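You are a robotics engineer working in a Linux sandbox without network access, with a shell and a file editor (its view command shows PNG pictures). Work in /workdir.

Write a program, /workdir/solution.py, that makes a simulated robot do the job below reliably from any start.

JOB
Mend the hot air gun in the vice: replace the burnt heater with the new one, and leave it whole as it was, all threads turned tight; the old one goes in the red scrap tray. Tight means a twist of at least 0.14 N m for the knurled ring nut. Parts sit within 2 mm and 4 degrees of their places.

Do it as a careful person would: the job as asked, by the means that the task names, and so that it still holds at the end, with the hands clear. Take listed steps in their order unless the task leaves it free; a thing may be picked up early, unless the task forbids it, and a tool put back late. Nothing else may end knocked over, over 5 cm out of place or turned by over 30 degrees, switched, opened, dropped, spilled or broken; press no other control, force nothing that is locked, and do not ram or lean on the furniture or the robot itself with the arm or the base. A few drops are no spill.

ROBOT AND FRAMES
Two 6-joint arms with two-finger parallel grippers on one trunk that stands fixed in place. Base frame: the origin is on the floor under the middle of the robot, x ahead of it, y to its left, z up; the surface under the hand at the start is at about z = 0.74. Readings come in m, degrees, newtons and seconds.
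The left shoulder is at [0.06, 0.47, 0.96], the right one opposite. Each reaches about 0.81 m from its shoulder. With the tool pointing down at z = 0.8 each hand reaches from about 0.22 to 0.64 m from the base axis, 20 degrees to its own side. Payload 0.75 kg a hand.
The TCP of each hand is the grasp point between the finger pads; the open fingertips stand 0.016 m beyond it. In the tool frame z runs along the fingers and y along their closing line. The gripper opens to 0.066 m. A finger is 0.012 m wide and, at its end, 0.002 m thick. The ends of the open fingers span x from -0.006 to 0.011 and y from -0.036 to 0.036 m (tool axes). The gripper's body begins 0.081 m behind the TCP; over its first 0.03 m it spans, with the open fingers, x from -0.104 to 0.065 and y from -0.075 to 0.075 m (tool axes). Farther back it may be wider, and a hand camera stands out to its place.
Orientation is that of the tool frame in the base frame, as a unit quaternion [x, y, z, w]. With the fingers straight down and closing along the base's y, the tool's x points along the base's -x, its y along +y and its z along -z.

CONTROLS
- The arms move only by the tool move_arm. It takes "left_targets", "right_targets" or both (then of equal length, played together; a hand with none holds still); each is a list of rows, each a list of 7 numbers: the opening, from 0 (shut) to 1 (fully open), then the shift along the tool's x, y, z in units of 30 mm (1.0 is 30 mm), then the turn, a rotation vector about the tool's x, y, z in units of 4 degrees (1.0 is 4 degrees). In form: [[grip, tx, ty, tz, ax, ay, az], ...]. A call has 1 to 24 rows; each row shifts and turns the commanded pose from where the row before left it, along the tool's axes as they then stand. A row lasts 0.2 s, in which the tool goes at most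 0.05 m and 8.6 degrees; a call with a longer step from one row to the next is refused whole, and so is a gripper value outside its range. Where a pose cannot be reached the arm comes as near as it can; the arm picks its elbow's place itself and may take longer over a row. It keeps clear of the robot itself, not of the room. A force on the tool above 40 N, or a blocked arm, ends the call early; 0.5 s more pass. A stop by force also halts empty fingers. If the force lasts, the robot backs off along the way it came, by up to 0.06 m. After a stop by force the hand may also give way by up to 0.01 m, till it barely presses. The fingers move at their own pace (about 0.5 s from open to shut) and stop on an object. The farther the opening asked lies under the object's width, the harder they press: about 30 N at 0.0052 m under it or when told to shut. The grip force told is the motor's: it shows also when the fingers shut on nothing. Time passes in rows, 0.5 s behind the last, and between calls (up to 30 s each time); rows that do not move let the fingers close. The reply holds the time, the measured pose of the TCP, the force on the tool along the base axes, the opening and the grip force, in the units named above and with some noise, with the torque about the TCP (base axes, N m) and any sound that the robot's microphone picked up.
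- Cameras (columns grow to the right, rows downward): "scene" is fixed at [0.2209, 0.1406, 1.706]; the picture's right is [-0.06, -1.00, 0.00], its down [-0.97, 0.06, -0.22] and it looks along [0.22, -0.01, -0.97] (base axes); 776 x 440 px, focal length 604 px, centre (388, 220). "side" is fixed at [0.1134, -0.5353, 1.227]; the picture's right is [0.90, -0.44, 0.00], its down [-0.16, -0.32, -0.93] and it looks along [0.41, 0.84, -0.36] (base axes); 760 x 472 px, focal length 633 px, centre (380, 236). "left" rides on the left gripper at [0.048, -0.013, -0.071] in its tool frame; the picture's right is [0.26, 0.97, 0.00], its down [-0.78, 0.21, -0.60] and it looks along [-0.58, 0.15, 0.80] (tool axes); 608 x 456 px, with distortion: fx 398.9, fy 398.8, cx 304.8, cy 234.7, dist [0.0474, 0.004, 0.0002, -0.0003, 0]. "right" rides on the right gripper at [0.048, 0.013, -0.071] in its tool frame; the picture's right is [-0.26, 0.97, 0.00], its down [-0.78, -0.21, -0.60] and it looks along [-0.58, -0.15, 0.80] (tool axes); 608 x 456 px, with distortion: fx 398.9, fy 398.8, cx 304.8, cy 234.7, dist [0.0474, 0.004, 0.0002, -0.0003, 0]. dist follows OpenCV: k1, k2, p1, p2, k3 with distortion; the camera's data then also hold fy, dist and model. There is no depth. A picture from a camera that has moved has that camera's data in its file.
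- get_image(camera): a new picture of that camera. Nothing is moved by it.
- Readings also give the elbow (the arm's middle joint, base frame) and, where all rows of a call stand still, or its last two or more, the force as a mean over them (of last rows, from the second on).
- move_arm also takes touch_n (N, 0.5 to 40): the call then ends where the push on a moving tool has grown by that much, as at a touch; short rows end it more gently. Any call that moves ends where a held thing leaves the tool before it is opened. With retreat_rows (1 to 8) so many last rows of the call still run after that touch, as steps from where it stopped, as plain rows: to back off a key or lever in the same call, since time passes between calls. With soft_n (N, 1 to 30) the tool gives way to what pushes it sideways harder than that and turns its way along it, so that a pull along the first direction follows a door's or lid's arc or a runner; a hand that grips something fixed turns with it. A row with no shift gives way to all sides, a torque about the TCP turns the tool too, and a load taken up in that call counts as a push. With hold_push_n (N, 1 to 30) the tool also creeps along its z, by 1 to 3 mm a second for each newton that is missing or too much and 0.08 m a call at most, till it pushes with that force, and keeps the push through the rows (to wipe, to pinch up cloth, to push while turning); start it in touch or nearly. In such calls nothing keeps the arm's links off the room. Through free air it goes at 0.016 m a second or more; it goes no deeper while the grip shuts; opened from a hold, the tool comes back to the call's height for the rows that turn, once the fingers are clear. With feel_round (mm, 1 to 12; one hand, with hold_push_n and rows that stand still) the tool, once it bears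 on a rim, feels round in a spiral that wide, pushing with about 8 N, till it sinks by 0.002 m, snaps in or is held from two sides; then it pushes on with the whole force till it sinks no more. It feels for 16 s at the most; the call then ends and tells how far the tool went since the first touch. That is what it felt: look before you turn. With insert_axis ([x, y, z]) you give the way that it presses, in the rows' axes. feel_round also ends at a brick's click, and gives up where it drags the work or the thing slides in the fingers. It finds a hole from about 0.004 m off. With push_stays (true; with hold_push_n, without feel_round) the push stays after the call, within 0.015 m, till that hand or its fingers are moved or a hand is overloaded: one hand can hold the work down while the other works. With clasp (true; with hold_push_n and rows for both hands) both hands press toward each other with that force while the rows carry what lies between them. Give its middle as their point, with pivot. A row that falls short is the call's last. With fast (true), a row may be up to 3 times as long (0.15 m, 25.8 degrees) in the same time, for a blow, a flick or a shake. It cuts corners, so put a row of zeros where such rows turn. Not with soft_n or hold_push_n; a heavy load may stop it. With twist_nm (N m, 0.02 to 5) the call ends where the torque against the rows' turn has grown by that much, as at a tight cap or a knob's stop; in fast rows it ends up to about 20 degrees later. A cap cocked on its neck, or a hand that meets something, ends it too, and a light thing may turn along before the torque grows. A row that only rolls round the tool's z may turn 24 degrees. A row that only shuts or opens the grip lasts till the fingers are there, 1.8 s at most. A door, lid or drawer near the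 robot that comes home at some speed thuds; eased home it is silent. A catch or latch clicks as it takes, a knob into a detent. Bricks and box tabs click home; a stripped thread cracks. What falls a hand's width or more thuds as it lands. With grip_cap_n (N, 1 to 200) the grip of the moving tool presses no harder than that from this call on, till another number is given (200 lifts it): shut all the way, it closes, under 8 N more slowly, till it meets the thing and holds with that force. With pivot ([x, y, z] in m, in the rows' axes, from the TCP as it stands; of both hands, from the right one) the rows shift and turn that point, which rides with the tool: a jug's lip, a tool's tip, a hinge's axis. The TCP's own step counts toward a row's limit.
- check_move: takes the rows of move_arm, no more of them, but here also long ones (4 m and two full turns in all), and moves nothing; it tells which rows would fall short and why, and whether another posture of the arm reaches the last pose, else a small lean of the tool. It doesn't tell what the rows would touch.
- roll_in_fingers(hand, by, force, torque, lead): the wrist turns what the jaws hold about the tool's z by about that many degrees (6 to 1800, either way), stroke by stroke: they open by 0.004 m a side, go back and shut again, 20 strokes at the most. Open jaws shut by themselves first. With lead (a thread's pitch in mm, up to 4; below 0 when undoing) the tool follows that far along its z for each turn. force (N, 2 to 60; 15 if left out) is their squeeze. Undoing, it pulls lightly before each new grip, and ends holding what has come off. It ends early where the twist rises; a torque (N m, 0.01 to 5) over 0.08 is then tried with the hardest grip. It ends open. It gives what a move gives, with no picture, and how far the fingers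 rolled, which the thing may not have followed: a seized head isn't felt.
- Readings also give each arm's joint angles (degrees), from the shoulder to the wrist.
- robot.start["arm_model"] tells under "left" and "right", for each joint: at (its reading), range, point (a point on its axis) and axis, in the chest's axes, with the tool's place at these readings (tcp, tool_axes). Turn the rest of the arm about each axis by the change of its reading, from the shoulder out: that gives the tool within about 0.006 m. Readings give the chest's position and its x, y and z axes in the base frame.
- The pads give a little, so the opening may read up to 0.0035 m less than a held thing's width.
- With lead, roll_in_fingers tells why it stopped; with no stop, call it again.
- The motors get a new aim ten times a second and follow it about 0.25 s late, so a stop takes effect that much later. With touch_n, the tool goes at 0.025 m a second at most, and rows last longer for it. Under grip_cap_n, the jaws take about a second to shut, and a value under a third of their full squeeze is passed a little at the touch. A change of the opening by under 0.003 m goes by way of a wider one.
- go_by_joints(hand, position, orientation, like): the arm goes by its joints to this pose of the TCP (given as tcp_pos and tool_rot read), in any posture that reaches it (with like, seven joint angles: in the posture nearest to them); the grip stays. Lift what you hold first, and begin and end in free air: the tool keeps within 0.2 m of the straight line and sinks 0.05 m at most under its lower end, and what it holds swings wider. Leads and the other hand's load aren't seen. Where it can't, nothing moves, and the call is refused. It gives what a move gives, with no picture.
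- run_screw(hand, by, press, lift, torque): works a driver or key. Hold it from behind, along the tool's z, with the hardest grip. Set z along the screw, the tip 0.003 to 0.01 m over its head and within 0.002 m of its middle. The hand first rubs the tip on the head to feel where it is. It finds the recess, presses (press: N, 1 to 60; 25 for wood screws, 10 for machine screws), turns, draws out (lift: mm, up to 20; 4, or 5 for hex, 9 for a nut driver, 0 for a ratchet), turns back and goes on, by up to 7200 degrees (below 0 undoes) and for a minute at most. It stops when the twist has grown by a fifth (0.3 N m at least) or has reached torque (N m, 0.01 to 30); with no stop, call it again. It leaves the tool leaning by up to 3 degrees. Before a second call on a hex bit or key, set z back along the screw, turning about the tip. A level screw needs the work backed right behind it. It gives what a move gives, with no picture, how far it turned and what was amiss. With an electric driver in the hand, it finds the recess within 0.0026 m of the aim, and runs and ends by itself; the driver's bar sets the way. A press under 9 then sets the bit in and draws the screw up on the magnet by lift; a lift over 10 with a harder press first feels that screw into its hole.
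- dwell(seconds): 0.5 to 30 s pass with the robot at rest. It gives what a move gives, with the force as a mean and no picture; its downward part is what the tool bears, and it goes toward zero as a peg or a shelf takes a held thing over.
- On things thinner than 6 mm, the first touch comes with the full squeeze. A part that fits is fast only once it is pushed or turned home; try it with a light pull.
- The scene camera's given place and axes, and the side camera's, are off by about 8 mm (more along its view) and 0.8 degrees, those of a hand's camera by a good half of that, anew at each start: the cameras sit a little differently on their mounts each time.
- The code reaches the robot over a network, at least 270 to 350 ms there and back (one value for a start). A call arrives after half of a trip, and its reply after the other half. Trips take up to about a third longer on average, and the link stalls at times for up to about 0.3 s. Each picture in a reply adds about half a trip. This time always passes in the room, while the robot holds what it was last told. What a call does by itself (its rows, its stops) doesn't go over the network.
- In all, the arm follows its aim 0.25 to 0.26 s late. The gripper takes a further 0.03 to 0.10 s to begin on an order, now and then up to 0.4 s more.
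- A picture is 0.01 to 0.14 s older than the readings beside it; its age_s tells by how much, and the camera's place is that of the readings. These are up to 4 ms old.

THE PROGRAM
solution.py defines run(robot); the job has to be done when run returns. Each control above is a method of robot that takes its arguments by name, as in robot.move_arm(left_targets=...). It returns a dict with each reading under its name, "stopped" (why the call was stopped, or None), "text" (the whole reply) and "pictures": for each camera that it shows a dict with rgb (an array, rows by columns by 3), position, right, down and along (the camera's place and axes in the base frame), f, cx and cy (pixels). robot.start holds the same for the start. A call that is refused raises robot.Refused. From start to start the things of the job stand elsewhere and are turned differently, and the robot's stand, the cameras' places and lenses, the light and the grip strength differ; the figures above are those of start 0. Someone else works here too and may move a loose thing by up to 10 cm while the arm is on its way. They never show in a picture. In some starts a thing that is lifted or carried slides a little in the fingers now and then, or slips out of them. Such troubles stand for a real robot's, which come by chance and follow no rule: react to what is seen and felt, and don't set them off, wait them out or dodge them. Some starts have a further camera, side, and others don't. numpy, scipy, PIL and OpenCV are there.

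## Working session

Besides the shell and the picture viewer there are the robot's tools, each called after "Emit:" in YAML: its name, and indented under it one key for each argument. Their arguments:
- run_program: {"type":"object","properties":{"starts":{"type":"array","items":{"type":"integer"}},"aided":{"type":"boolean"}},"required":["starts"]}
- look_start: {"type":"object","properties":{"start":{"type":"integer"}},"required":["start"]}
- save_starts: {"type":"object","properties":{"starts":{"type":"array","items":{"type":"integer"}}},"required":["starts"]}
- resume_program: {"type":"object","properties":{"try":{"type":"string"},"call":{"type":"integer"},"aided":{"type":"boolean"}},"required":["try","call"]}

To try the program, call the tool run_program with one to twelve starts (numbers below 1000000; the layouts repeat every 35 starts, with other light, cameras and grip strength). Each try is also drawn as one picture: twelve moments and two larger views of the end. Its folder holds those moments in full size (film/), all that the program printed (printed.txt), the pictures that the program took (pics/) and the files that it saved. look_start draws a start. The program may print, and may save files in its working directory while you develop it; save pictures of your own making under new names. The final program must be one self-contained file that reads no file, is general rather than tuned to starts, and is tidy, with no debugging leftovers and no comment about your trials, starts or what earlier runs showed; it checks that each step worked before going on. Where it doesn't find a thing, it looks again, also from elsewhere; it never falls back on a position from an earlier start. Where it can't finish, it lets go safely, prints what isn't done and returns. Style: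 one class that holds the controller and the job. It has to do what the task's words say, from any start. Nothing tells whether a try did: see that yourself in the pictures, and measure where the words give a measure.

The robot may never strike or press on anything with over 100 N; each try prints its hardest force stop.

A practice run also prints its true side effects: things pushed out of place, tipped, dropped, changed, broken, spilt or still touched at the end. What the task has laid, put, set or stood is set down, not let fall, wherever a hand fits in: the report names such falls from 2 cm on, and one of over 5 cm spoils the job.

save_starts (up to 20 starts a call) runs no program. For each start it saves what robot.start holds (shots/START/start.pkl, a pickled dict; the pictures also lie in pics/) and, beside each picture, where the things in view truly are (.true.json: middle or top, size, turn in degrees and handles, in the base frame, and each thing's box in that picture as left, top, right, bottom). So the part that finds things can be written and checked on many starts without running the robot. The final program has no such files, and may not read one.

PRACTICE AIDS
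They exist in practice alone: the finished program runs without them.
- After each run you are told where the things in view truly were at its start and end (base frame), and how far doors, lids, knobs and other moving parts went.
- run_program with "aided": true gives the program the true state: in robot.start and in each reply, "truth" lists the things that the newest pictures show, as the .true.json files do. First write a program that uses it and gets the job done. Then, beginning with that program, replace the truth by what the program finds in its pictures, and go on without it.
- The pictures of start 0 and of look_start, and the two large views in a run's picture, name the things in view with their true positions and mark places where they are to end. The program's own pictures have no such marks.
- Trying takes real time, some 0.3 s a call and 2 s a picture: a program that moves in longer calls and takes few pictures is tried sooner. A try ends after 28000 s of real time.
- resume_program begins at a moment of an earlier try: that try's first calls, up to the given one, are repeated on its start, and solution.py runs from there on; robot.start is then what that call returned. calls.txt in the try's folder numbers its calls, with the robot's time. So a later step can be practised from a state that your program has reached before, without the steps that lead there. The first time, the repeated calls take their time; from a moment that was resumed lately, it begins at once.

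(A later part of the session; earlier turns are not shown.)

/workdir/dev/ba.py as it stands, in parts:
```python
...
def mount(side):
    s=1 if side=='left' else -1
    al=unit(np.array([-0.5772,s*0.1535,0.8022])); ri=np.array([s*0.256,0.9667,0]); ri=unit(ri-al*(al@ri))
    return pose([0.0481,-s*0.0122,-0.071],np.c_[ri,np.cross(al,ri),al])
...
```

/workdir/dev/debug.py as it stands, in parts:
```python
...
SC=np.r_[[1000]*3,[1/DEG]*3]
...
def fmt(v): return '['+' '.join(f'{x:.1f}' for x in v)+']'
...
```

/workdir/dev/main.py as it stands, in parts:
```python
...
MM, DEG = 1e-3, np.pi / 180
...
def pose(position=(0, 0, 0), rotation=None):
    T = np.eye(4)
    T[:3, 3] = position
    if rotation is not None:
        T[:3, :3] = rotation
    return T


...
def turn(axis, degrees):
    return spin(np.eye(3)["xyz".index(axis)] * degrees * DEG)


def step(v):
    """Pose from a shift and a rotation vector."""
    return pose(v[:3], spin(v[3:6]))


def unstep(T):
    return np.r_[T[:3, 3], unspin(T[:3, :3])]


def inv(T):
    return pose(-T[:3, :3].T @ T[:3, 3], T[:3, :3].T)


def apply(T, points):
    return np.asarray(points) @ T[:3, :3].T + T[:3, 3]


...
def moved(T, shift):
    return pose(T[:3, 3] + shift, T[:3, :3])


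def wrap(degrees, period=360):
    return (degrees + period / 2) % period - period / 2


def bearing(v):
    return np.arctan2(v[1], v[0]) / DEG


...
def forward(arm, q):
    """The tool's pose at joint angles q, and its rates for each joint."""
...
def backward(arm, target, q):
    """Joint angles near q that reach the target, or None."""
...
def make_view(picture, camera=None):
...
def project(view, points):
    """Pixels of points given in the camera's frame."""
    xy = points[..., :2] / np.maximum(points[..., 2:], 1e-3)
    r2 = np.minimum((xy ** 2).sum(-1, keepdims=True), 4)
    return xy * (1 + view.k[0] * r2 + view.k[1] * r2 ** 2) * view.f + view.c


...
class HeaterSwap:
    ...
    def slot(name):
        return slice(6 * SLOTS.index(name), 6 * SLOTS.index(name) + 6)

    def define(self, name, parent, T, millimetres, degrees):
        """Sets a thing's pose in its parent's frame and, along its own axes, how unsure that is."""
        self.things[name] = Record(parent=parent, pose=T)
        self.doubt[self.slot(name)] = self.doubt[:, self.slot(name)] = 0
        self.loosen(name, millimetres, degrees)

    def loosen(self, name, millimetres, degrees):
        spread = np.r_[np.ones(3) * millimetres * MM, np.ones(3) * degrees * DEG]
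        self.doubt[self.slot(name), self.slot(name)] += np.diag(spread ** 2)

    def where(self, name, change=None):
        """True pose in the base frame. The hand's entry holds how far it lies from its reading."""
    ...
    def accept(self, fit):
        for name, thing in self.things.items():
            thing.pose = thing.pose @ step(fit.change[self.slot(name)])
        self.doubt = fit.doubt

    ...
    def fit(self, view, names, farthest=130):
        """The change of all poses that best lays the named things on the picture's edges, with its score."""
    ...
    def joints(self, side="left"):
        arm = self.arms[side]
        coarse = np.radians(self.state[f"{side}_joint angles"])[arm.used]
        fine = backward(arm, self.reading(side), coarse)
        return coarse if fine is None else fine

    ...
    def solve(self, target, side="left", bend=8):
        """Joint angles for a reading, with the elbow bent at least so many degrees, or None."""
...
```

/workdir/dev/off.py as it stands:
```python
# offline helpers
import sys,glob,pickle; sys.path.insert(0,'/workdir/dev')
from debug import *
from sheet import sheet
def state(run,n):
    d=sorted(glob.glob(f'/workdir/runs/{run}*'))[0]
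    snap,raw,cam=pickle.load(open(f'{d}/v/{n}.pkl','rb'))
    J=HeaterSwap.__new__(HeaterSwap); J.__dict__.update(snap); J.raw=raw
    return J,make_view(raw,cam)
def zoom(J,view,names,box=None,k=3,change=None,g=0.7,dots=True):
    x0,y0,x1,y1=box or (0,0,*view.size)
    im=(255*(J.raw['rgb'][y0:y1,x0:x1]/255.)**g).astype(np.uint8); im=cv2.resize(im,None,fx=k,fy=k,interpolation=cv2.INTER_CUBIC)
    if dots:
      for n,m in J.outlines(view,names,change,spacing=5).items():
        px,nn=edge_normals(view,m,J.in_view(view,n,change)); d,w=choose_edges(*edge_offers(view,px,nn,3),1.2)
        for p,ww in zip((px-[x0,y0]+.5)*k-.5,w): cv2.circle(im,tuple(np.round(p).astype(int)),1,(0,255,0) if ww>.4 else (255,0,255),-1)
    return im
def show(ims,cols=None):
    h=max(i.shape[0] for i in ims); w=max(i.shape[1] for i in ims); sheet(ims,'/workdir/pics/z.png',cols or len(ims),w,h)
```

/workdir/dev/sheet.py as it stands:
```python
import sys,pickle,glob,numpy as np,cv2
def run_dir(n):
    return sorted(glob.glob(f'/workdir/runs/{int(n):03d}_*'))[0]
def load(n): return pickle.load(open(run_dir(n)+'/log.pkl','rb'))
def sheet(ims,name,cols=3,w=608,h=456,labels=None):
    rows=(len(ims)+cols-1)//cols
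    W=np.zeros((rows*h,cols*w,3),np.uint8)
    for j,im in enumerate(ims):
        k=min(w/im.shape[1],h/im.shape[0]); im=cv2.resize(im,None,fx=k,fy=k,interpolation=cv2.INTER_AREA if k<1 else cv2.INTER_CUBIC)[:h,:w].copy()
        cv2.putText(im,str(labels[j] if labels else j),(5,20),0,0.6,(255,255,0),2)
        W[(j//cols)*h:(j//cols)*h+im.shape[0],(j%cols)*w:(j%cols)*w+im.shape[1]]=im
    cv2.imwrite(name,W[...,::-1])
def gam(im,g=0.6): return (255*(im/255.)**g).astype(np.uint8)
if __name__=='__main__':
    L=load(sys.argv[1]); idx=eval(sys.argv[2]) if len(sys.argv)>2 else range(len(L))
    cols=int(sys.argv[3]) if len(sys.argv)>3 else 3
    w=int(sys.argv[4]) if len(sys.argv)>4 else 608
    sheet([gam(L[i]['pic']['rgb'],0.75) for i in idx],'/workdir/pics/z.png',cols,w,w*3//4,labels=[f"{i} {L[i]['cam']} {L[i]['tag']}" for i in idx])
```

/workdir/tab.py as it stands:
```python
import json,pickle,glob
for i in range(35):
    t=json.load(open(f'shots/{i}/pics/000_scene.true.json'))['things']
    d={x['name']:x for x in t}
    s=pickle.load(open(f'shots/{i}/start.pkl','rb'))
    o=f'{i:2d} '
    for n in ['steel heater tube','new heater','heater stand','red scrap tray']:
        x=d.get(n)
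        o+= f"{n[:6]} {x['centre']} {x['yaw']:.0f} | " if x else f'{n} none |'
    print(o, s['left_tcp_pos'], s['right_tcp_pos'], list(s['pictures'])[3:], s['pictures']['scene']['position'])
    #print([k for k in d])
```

View /workdir/pics/z.png

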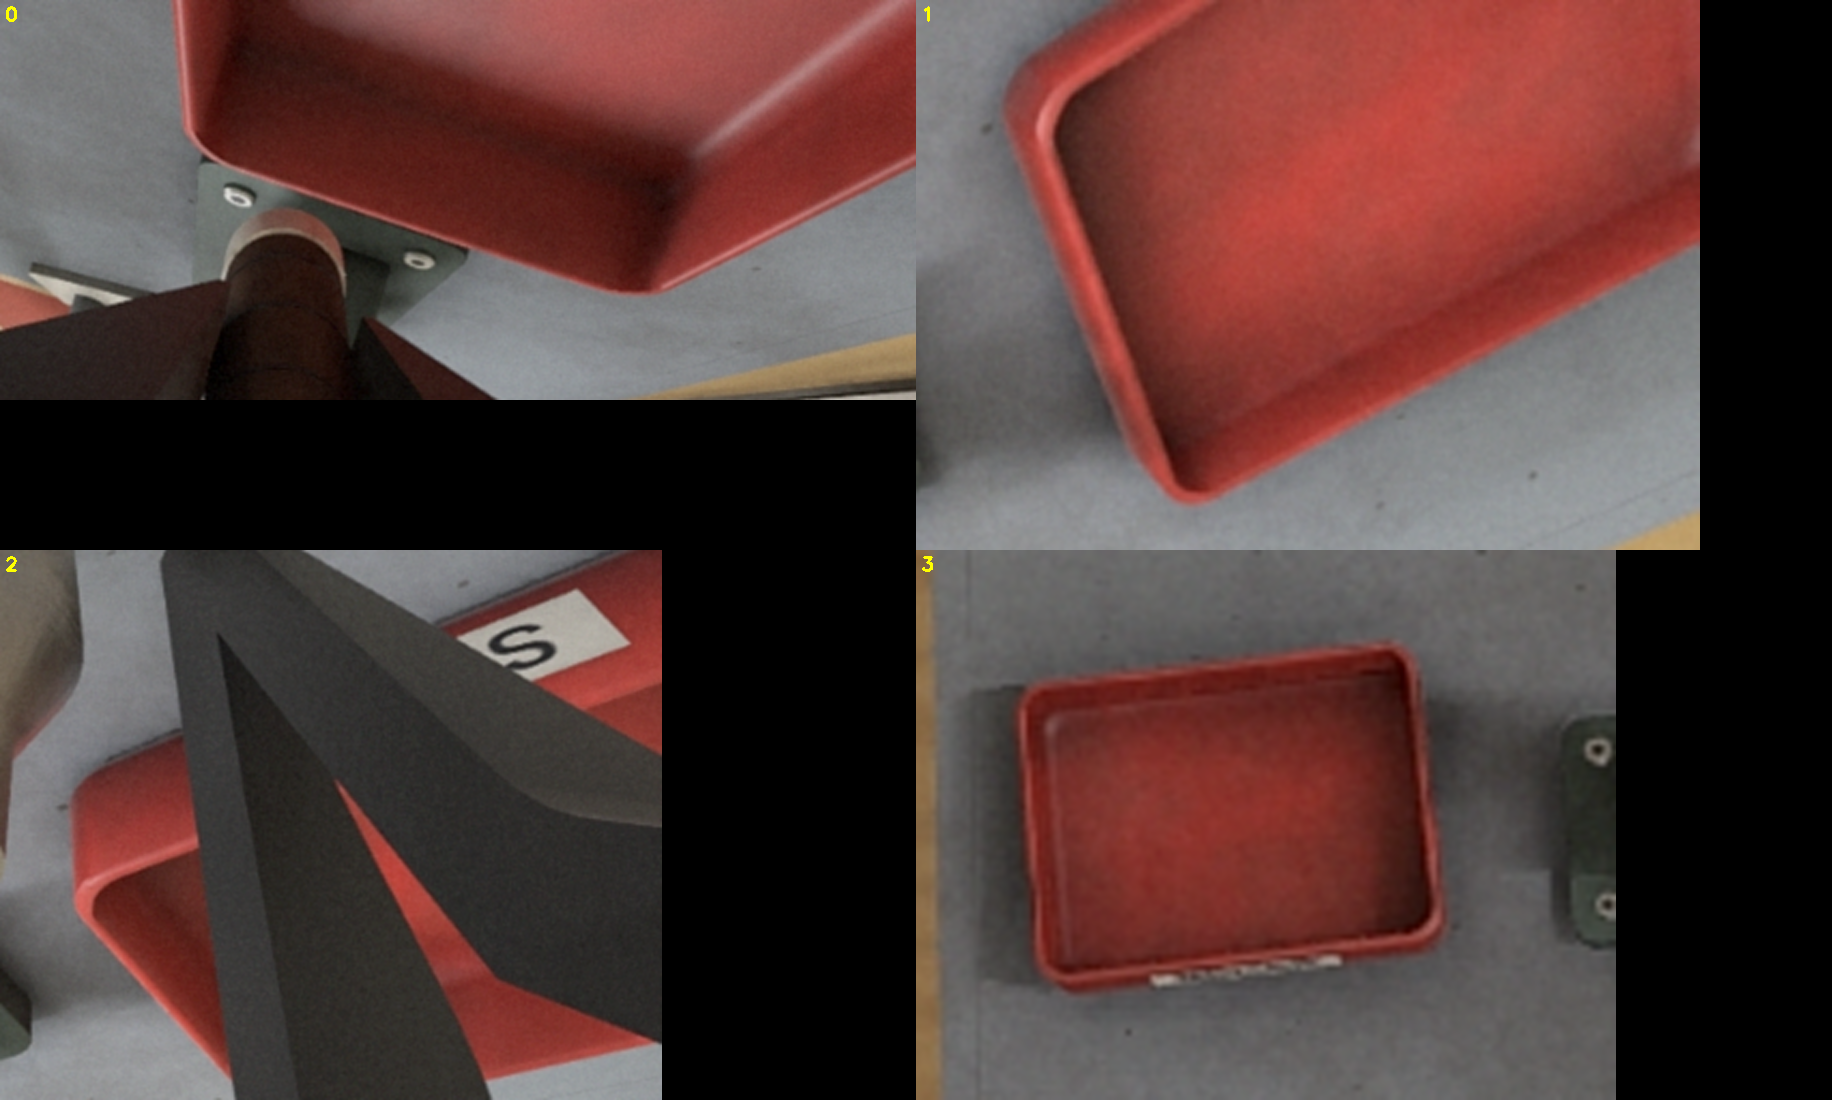

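```bash
cd /workdir; cat > /tmp/a.py <<'E'
import sys; sys.path.insert(0,'/workdir/dev')
from off import *
import main
ims=[]
J,v=state('019',109); ims.append(zoom(J,v,['tray','vice','old'],None,1))
J.loosen('hand',6,3)
f=J.fit(v,['tray','vice']); print(f.score,f.scores,f.strain); J.accept(f); print(unstep(J.things['hand'].pose)*SC); ims.append(zoom(J,v,['tray','vice','old'],None,1))
print(J.where('tray')[:3,3]*1000, np.degrees(J.joints()))
show(ims,2)
import json
for t in json.load(open('shots/0/pics/000_scene.true.json'))['things']:
    if 'scrap' in t['name'] or 'stand' in t['name']: print(t)
E
python3 /tmp/a.py
```

```text
0.5707083052380317 {'tray': np.float64(0.7014433958525197), 'vice': np.float64(0.4435093611773513)} 11.046194165052372
[-11.1  -1.8  -5.9   2.7   3.1  -7.1]
[464.1 275.2 740. ] [   2.9   31.6  109.1   67.2   60.5 -129.6]
{'name': 'scrap', 'top': [0.465, 0.275, 0.744], 'size': [0.124, 0.094], 'yaw': -87.0}
{'name': 'heater stand', 'centre': [0.421, -0.043, 0.753], 'size': [0.05, 0.17, 0.026], 'yaw': -74.0, 'tilt': 0, 'foot_top_z': [0.74, 0.766], 'box': [467, 167, 529, 272]}
{'name': 'red scrap tray', 'centre': [0.465, 0.275, 0.754], 'size': [0.13, 0.1, 0.028], 'yaw': -87.0, 'tilt': 0, 'foot_top_z': [0.74, 0.768], 'box': [262, 168, 346, 239]}
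```

View /workdir/pics/z.png

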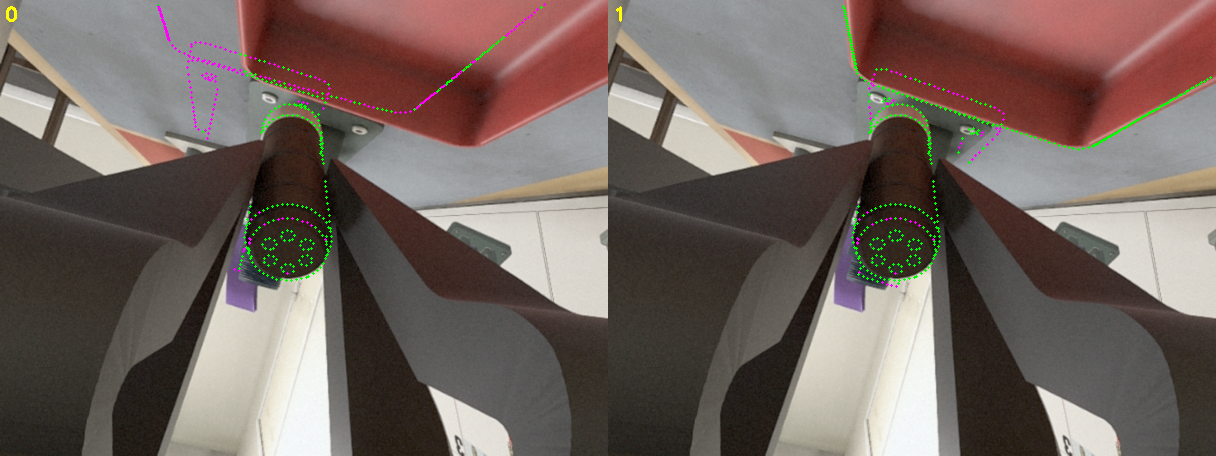

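```bash
cd /workdir; cat > /tmp/a.py <<'E'
import sys; sys.path.insert(0,'/workdir/dev')
from off import *
import main
from scipy.optimize import least_squares
TR={'vice':pose((.455,.105,.74)),'tray':pose((.465,.275,.74),turn('z',3)),'stand':pose((.421,-.043,.74),turn('z',16))}
D=[]
for n in (10,12,15,29,75,84,90,95,109,114,119,122,124,134,158):
    J,v=state('019',n)
    if n in(109,114):
        J.things['hand'].pose=step(np.array([-11,-2,-4,2.7,3.1,-7.1])/SC)
    J.doubt[:]=0
    for k,T in TR.items():
        if abs(wrap(bearing(J.where(k)[:3,0])-bearing(T[:3,0])))>90: T=T@pose(rotation=turn('z',180))
        if k=='tray' and n>110: T=moved(T,[.003,-.002,0])
        J.define(k,None,T,(.3,.3,.01),(.01,.01,.3))
    J.things['left'].pose=J.mount@step(np.array([2.7,.9,.4,.1,.3,.2])/SC)
    names=['vice','tray','stand']+[k for k in('tube','nut','new','old') if k in J.things and J.things[k].parent in TR]
    for it in range(2):
        J.define('hand',None,J.things['hand'].pose,5,2)
        f=J.fit(v,names); J.accept(f)
    s=J.slot('hand'); C=J.doubt[s,s]; E=J.things['hand'].pose
    q=backward(J.arms['left'],J.told,J.joints())
    print(n,f'{f.score:.2f}',f.count,fmt(unstep(E)*SC),fmt(np.sqrt(np.diag(C))*SC),fmt(np.degrees(q)))
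    D.append((n,q,J.told,E,C))
pickle.dump((D,J.arms['left']),open('/tmp/E.pkl','wb'))
print(J.arms['left'].points,J.arms['left'].tool[:3,3])
E
python3 /tmp/a.py
cat > /tmp/b.py <<'E'
import sys; sys.path.insert(0,'/workdir/dev')
from off import *
from scipy.optimize import least_squares
D,arm=pickle.load(open('/tmp/E.pkl','rb'))
def res(x,flex,show=False):
    o=[x[:6]/(5*DEG),x[6:9]/.002,x[9:12]/(.5*DEG),x[12:]/flex]
    for n,q,told,E,C in D:
        T,Jac=forward(arm,q); g=-(Jac[2]+np.cross(Jac[3:].T,-0.1*T[:3,2])[:,2])
        H=forward(arm,q+x[:6]+x[12:]*g)[0]@step(x[6:12])
        Ep=pose(H[:3,3]-told[:3,3],H[:3,:3]@told[:3,:3].T); r=unstep(inv(E)@Ep)
        o.append(np.linalg.solve(np.linalg.cholesky(C+np.diag((np.r_[[.5]*3,[.2]*3]/SC)**2)),r))
        if show: print(n,fmt(r*SC))
    return np.concatenate(o)
for flex in (1e-6,0.3):
    r=least_squares(res,np.zeros(18),args=(flex,)); print(r.cost*2,np.degrees(r.x[:6]),r.x[6:12]*SC,np.degrees(r.x[12:])); res(r.x,flex,True)
E
python3 /tmp/b.py
```

```text
10 0.73 808 [5.4 -0.8 -0.5 3.4 -3.3 0.2] [0.7 0.5 0.4 0.1 0.1 0.1] [48.2 20.7 78.0 -0.5 81.6 5.4]
12 0.71 984 [2.4 -2.0 -1.9 3.9 -3.1 -0.4] [0.3 0.3 0.2 0.1 0.1 0.1] [43.8 32.4 75.1 4.3 72.9 -0.9]
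15 0.73 923 [2.0 -0.9 -1.9 3.9 -2.8 -0.5] [0.3 0.3 0.2 0.1 0.1 0.1] [40.8 29.5 79.1 4.8 71.4 -3.8]
29 0.73 929 [1.9 -1.8 -1.5 3.9 -2.9 -0.3] [0.2 0.2 0.2 0.0 0.1 0.1] [41.0 42.1 63.0 4.6 75.0 -3.4]
75 0.69 679 [2.2 -2.2 -1.2 4.2 -2.9 1.0] [0.3 0.3 0.4 0.1 0.1 0.1] [41.0 39.1 51.6 4.4 89.1 -2.6]
84 0.67 732 [3.3 -2.2 -2.1 4.1 -2.6 1.3] [0.5 0.5 0.6 0.1 0.1 0.1] [40.9 39.6 46.6 4.4 93.9 -3.4]
90 0.76 284 [0.3 -3.0 -2.8 2.8 -1.7 -2.2] [0.8 0.7 1.1 0.3 0.3 0.3] [37.0 22.1 116.3 6.4 41.7 -9.0]
95 0.70 863 [3.4 -2.4 -1.4 4.1 -2.6 0.8] [0.3 0.3 0.4 0.1 0.1 0.1] [41.6 38.8 53.5 3.1 87.3 -2.8]
109 0.60 354 [-10.5 -2.3 -5.4 3.2 3.0 -7.2] [0.7 0.8 0.3 0.2 0.3 0.2] [2.8 31.5 109.2 67.1 60.4 -129.8]
114 0.70 514 [-13.6 -9.6 -4.0 4.4 2.0 -3.4] [0.6 0.5 0.3 0.1 0.2 0.2] [2.7 28.0 112.2 69.9 55.0 -130.6]
119 0.63 873 [2.6 -2.0 0.3 2.7 -3.6 0.3] [0.5 0.6 0.3 0.2 0.2 0.2] [56.5 47.8 49.4 0.3 81.9 6.0]
122 0.69 674 [0.6 -3.8 -0.9 3.3 -2.8 0.4] [0.3 0.3 0.3 0.1 0.1 0.2] [53.4 56.0 41.3 4.5 73.2 -2.8]
124 0.77 780 [-0.1 -3.6 -1.3 3.2 -2.8 -0.0] [0.3 0.3 0.1 0.1 0.1 0.3] [53.3 62.1 38.6 4.5 69.7 -3.4]
134 0.70 572 [1.1 -1.8 -3.3 3.6 -2.2 0.1] [0.4 0.4 0.8 0.2 0.2 0.2] [39.0 31.1 69.7 9.7 70.4 -36.2]
158 0.70 542 [0.2 -2.8 -3.2 3.6 -2.1 -0.2] [0.4 0.4 0.5 0.1 0.1 0.2] [39.2 32.8 72.6 9.9 65.5 -36.8]
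[[0.1 0.5 0.9]
 [0.1 0.5 1. ]
 [0.1 0.4 1.3]
 [0.3 0.4 1.3]
 [0.4 0.3 1.3]
 [0.4 0.3 1.2]] [0.4 0.3 1.1]
237.02398256067747 [ 1.6  0.2 -0.4 -4.9  0.2  2.6] [-2.8 -1.4  1.1  0.1  0.6 -0. ] [ 0.  0.  0.  0. -0. -0.]
10 [-0.2 -0.2 0.6 0.0 0.1 0.1]
12 [0.9 0.5 0.4 -0.2 0.4 -0.1]
15 [1.3 -0.3 0.4 -0.0 0.3 -0.1]
29 [0.5 -0.2 -0.0 -0.0 0.3 0.0]
75 [0.6 0.6 -0.3 -0.2 0.2 -0.1]
84 [-0.5 0.7 0.6 -0.1 -0.0 0.0]
90 [1.9 0.7 1.2 0.1 0.3 -0.5]
95 [-0.4 0.8 0.3 -0.2 -0.1 0.0]
109 [-3.8 -5.3 -1.1 0.3 -1.1 3.2]
114 [-0.7 0.9 -2.6 -1.1 -0.2 -0.5]
119 [-0.3 -1.0 -0.6 0.2 -0.0 0.1]
122 [-0.5 0.1 -0.2 -0.2 -0.3 -0.1]
124 [-0.3 -0.4 0.1 -0.1 -0.2 0.0]
134 [-0.9 -0.3 1.1 0.5 -0.1 -0.1]
158 [-0.6 0.2 0.9 0.4 -0.1 -0.2]
229.8102544881394 [ 1.6  0.3 -0.6 -4.6  0.3  2.6] [-3.4 -0.5  0.8 -0.1  0.4 -0. ] [ 0.  -0.3  1.3 13.5 -0.7 -0. ]
10 [-0.6 -0.3 0.4 0.0 0.2 0.1]
12 [0.8 0.6 0.4 -0.1 0.4 -0.1]
15 [1.3 -0.2 0.3 -0.0 0.3 -0.0]
29 [0.5 -0.1 -0.0 -0.0 0.3 0.1]
75 [0.6 0.6 -0.4 -0.2 0.2 -0.1]
84 [-0.5 0.7 0.5 -0.1 -0.0 0.0]
90 [2.4 0.5 1.4 0.1 0.3 -0.3]
95 [-0.5 0.7 0.2 -0.2 -0.1 -0.0]
109 [-3.9 -5.1 -1.0 0.4 -1.2 3.0]
114 [-0.8 1.0 -2.5 -1.1 -0.4 -0.7]
119 [-0.6 -1.0 -0.6 0.2 0.0 0.1]
122 [-0.6 0.1 -0.2 -0.2 -0.3 -0.0]
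124 [-0.3 -0.3 0.2 -0.1 -0.2 0.1]
134 [-0.8 -0.4 0.9 0.5 -0.1 -0.1]
158 [-0.5 0.1 0.8 0.3 -0.2 -0.2]
```

```bash
cd /workdir; python3 tab.py | cut -c1-150 | head -40; cat > /tmp/a.py <<'E'
import sys; sys.path.insert(0,'/workdir/dev')
from off import *
import json
ims=[]
for k in (1,2,3,5,6,14,17,24,8):
    s=pickle.load(open(f'shots/{k}/start.pkl','rb')); p=s['pictures']['scene']; v=make_view(p)
    xs=np.arange(.78,.15,-.0015); ys=np.arange(.62,-.25,-.0015); X,Y=np.meshgrid(xs,ys,indexing='ij')
    px=project(v,apply(inv(v.told),np.dstack([X,Y,np.full_like(X,.74)]))).astype(np.float32)
    im=cv2.remap((255*(p['rgb']/255.)**.7).astype(np.uint8),px,None,cv2.INTER_LINEAR)
    for x in np.arange(.2,.75,.1):
        for y in np.arange(-.2,.6,.1): cv2.circle(im,(int((.62-y)/.0015),int((.78-x)/.0015)),2,(0,255,0),-1)
    ims.append(im)
sheet(ims,'/workdir/pics/z.png',3,im.shape[1],im.shape[0],labels=[1,2,3,5,6,14,17,24,8])
E
python3 /tmp/a.py
```

```text
 0 steel  [0.455, 0.105, 0.891] -90 | new he [0.421, -0.043, 0.782] -74 | heater [0.421, -0.043, 0.753] -74 | red sc [0.465, 0.275, 0.754] -87 |  [0.3
 1 steel  [0.505, 0.155, 0.891] -90 | new he [0.46, -0.002, 0.782] -75 | heater [0.46, -0.002, 0.753] -75 | red sc [0.515, 0.325, 0.754] -87 |  [0.368
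 2 steel  [0.405, 0.155, 0.891] -90 | new he [0.412, 0.004, 0.782] -90 | heater [0.412, 0.004, 0.753] -90 | red sc [0.415, 0.325, 0.754] -87 |  [0.357
 3 steel  [0.455, 0.105, 0.891] -90 | new he [0.446, -0.063, 0.782] -89 | heater [0.446, -0.063, 0.753] -89 | red sc [0.465, 0.275, 0.754] -87 |  [0.2
 4 steel  [0.405, 0.155, 0.891] -90 | new he [0.382, 0.01, 0.782] -124 | heater [0.382, 0.01, 0.753] -124 | red sc [0.415, 0.325, 0.754] -87 |  [0.355
 5 steel  [0.505, 0.155, 0.891] -90 | new he [0.47, 0.02, 0.782] -115 | heater [0.47, 0.02, 0.753] -115 | red sc [0.515, 0.325, 0.754] -87 |  [0.3296,
 6 steel  [0.405, 0.155, 0.891] -90 | new he [0.382, -0.013, 0.782] -71 | heater [0.382, -0.013, 0.753] -71 | red sc [0.415, 0.325, 0.754] -87 |  [0.2
 7 steel  [0.455, 0.105, 0.891] -90 | new he [0.415, -0.047, 0.782] -103 | heater [0.415, -0.047, 0.753] -103 | red sc [0.465, 0.275, 0.754] -87 |  [0
 8 steel  [0.455, 0.105, 0.891] -90 | new he [0.354, -0.021, 0.782] -90 | heater [0.354, -0.021, 0.753] -90 | red sc [0.465, 0.275, 0.754] -87 |  [0.3
 9 steel  [0.455, 0.105, 0.891] -90 | new he [0.406, -0.074, 0.782] -87 | heater [0.406, -0.074, 0.753] -87 | red sc [0.465, 0.275, 0.754] -87 |  [0.3
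10 steel  [0.405, 0.105, 0.891] -90 | new he [0.325, -0.03, 0.782] -124 | heater [0.325, -0.03, 0.753] -124 | red sc [0.415, 0.275, 0.754] -87 |  [0.2
11 steel  [0.455, 0.105, 0.891] -90 | new he [0.498, -0.026, 0.782] -91 | heater [0.498, -0.026, 0.753] -91 | red sc [0.465, 0.275, 0.754] -87 |  [0.3
12 steel  [0.405, 0.105, 0.891] -90 | new he [0.312, -0.032, 0.782] -124 | heater [0.312, -0.032, 0.753] -124 | red sc [0.415, 0.275, 0.754] -87 |  [0
13 steel  [0.455, 0.105, 0.891] -90 | new he [0.448, -0.049, 0.782] -85 | heater [0.448, -0.049, 0.753] -85 | red sc [0.465, 0.275, 0.754] -87 |  [0.2
14 steel  [0.505, 0.105, 0.891] -90 | new he [0.477, -0.049, 0.782] -89 | heater [0.477, -0.049, 0.753] -89 | red scrap tray none | [0.279, 0.2195, 1.
15 steel  [0.455, 0.105, 0.891] -90 | new he [0.438, -0.047, 0.782] -58 | heater [0.438, -0.047, 0.753] -58 | red sc [0.465, 0.275, 0.754] -87 |  [0.3
16 steel  [0.455, 0.105, 0.891] -90 | new he [0.357, -0.054, 0.782] -122 | heater [0.357, -0.054, 0.753] -122 | red sc [0.465, 0.275, 0.754] -87 |  [0
17 steel  [0.455, 0.105, 0.891] -90 | new he [0.56, -0.063, 0.782] -77 | heater [0.56, -0.063, 0.753] -77 | red sc [0.465, 0.275, 0.754] -87 |  [0.277
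18 steel  [0.405, 0.155, 0.891] -90 | new he [0.357, 0.038, 0.782] -79 | heater [0.357, 0.038, 0.753] -79 | red sc [0.415, 0.325, 0.754] -87 |  [0.31,
19 steel  [0.405, 0.105, 0.891] -90 | new he [0.33, 0.001, 0.782] -122 | heater [0.33, 0.001, 0.753] -122 | red sc [0.415, 0.275, 0.754] -87 |  [0.349
20 steel  [0.455, 0.105, 0.891] -90 | new he [0.395, -0.067, 0.782] -79 | heater [0.395, -0.067, 0.753] -79 | red sc [0.465, 0.275, 0.754] -87 |  [0.3
21 steel  [0.455, 0.155, 0.891] -90 | new he [0.375, 0.029, 0.782] -91 | heater [0.375, 0.029, 0.753] -91 | red sc [0.465, 0.325, 0.754] -87 |  [0.364
22 steel  [0.405, 0.205, 0.891] -90 | new he [0.375, 0.037, 0.782] -103 | heater [0.375, 0.037, 0.753] -103 | red sc [0.415, 0.375, 0.754] -87 |  [0.2
23 steel  [0.505, 0.155, 0.891] -90 | new he [0.45, 0.011, 0.782] -69 | heater [0.45, 0.011, 0.753] -69 | red sc [0.515, 0.325, 0.754] -87 |  [0.3311,
24 steel  [0.505, 0.105, 0.891] -90 | new he [0.405, 0.032, 0.782] -112 | heater [0.405, 0.032, 0.753] -112 | red sc [0.515, 0.275, 0.754] -87 |  [0.2
25 steel  [0.455, 0.105, 0.891] -90 | new he [0.432, -0.039, 0.782] -100 | heater [0.432, -0.039, 0.753] -100 | red sc [0.465, 0.275, 0.754] -87 |  [0
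26 steel  [0.505, 0.155, 0.891] -90 | new he [0.439, 0.015, 0.782] -123 | heater [0.439, 0.015, 0.753] -123 | red sc [0.515, 0.325, 0.754] -87 |  [0.2
27 steel  [0.455, 0.105, 0.891] -90 | new he [0.44, -0.081, 0.782] -89 | heater [0.44, -0.081, 0.753] -89 | red sc [0.465, 0.275, 0.754] -87 |  [0.286
28 steel  [0.455, 0.105, 0.891] -90 | new he [0.365, -0.065, 0.782] -81 | heater [0.365, -0.065, 0.753] -81 | red sc [0.465, 0.275, 0.754] -87 |  [0.3
29 steel  [0.405, 0.105, 0.891] -90 | new he [0.348, -0.009, 0.782] -116 | heater [0.348, -0.009, 0.753] -116 | red sc [0.415, 0.275, 0.754] -87 |  [0
30 steel  [0.455, 0.105, 0.891] -90 | new he [0.46, 0.001, 0.782] -98 | heater [0.46, 0.001, 0.753] -98 | red sc [0.465, 0.275, 0.754] -87 |  [0.3093,
31 steel  [0.455, 0.105, 0.891] -90 | new he [0.476, -0.017, 0.782] -85 | heater [0.476, -0.017, 0.753] -85 | red sc [0.465, 0.275, 0.754] -87 |  [0.2
32 steel  [0.405, 0.105, 0.891] -90 | new he [0.393, -0.015, 0.782] -69 | heater [0.393, -0.015, 0.753] -69 | red sc [0.415, 0.275, 0.754] -87 |  [0.3
33 steel  [0.405, 0.105, 0.891] -90 | new he [0.353, -0.026, 0.782] -112 | heater [0.353, -0.026, 0.753] -112 | red sc [0.415, 0.275, 0.754] -87 |  [0
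34 steel  [0.455, 0.105, 0.891] -90 | new he [0.372, -0.031, 0.782] -86 | heater [0.372, -0.031, 0.753] -86 | red sc [0.465, 0.275, 0.754] -87 |  [0.3
```

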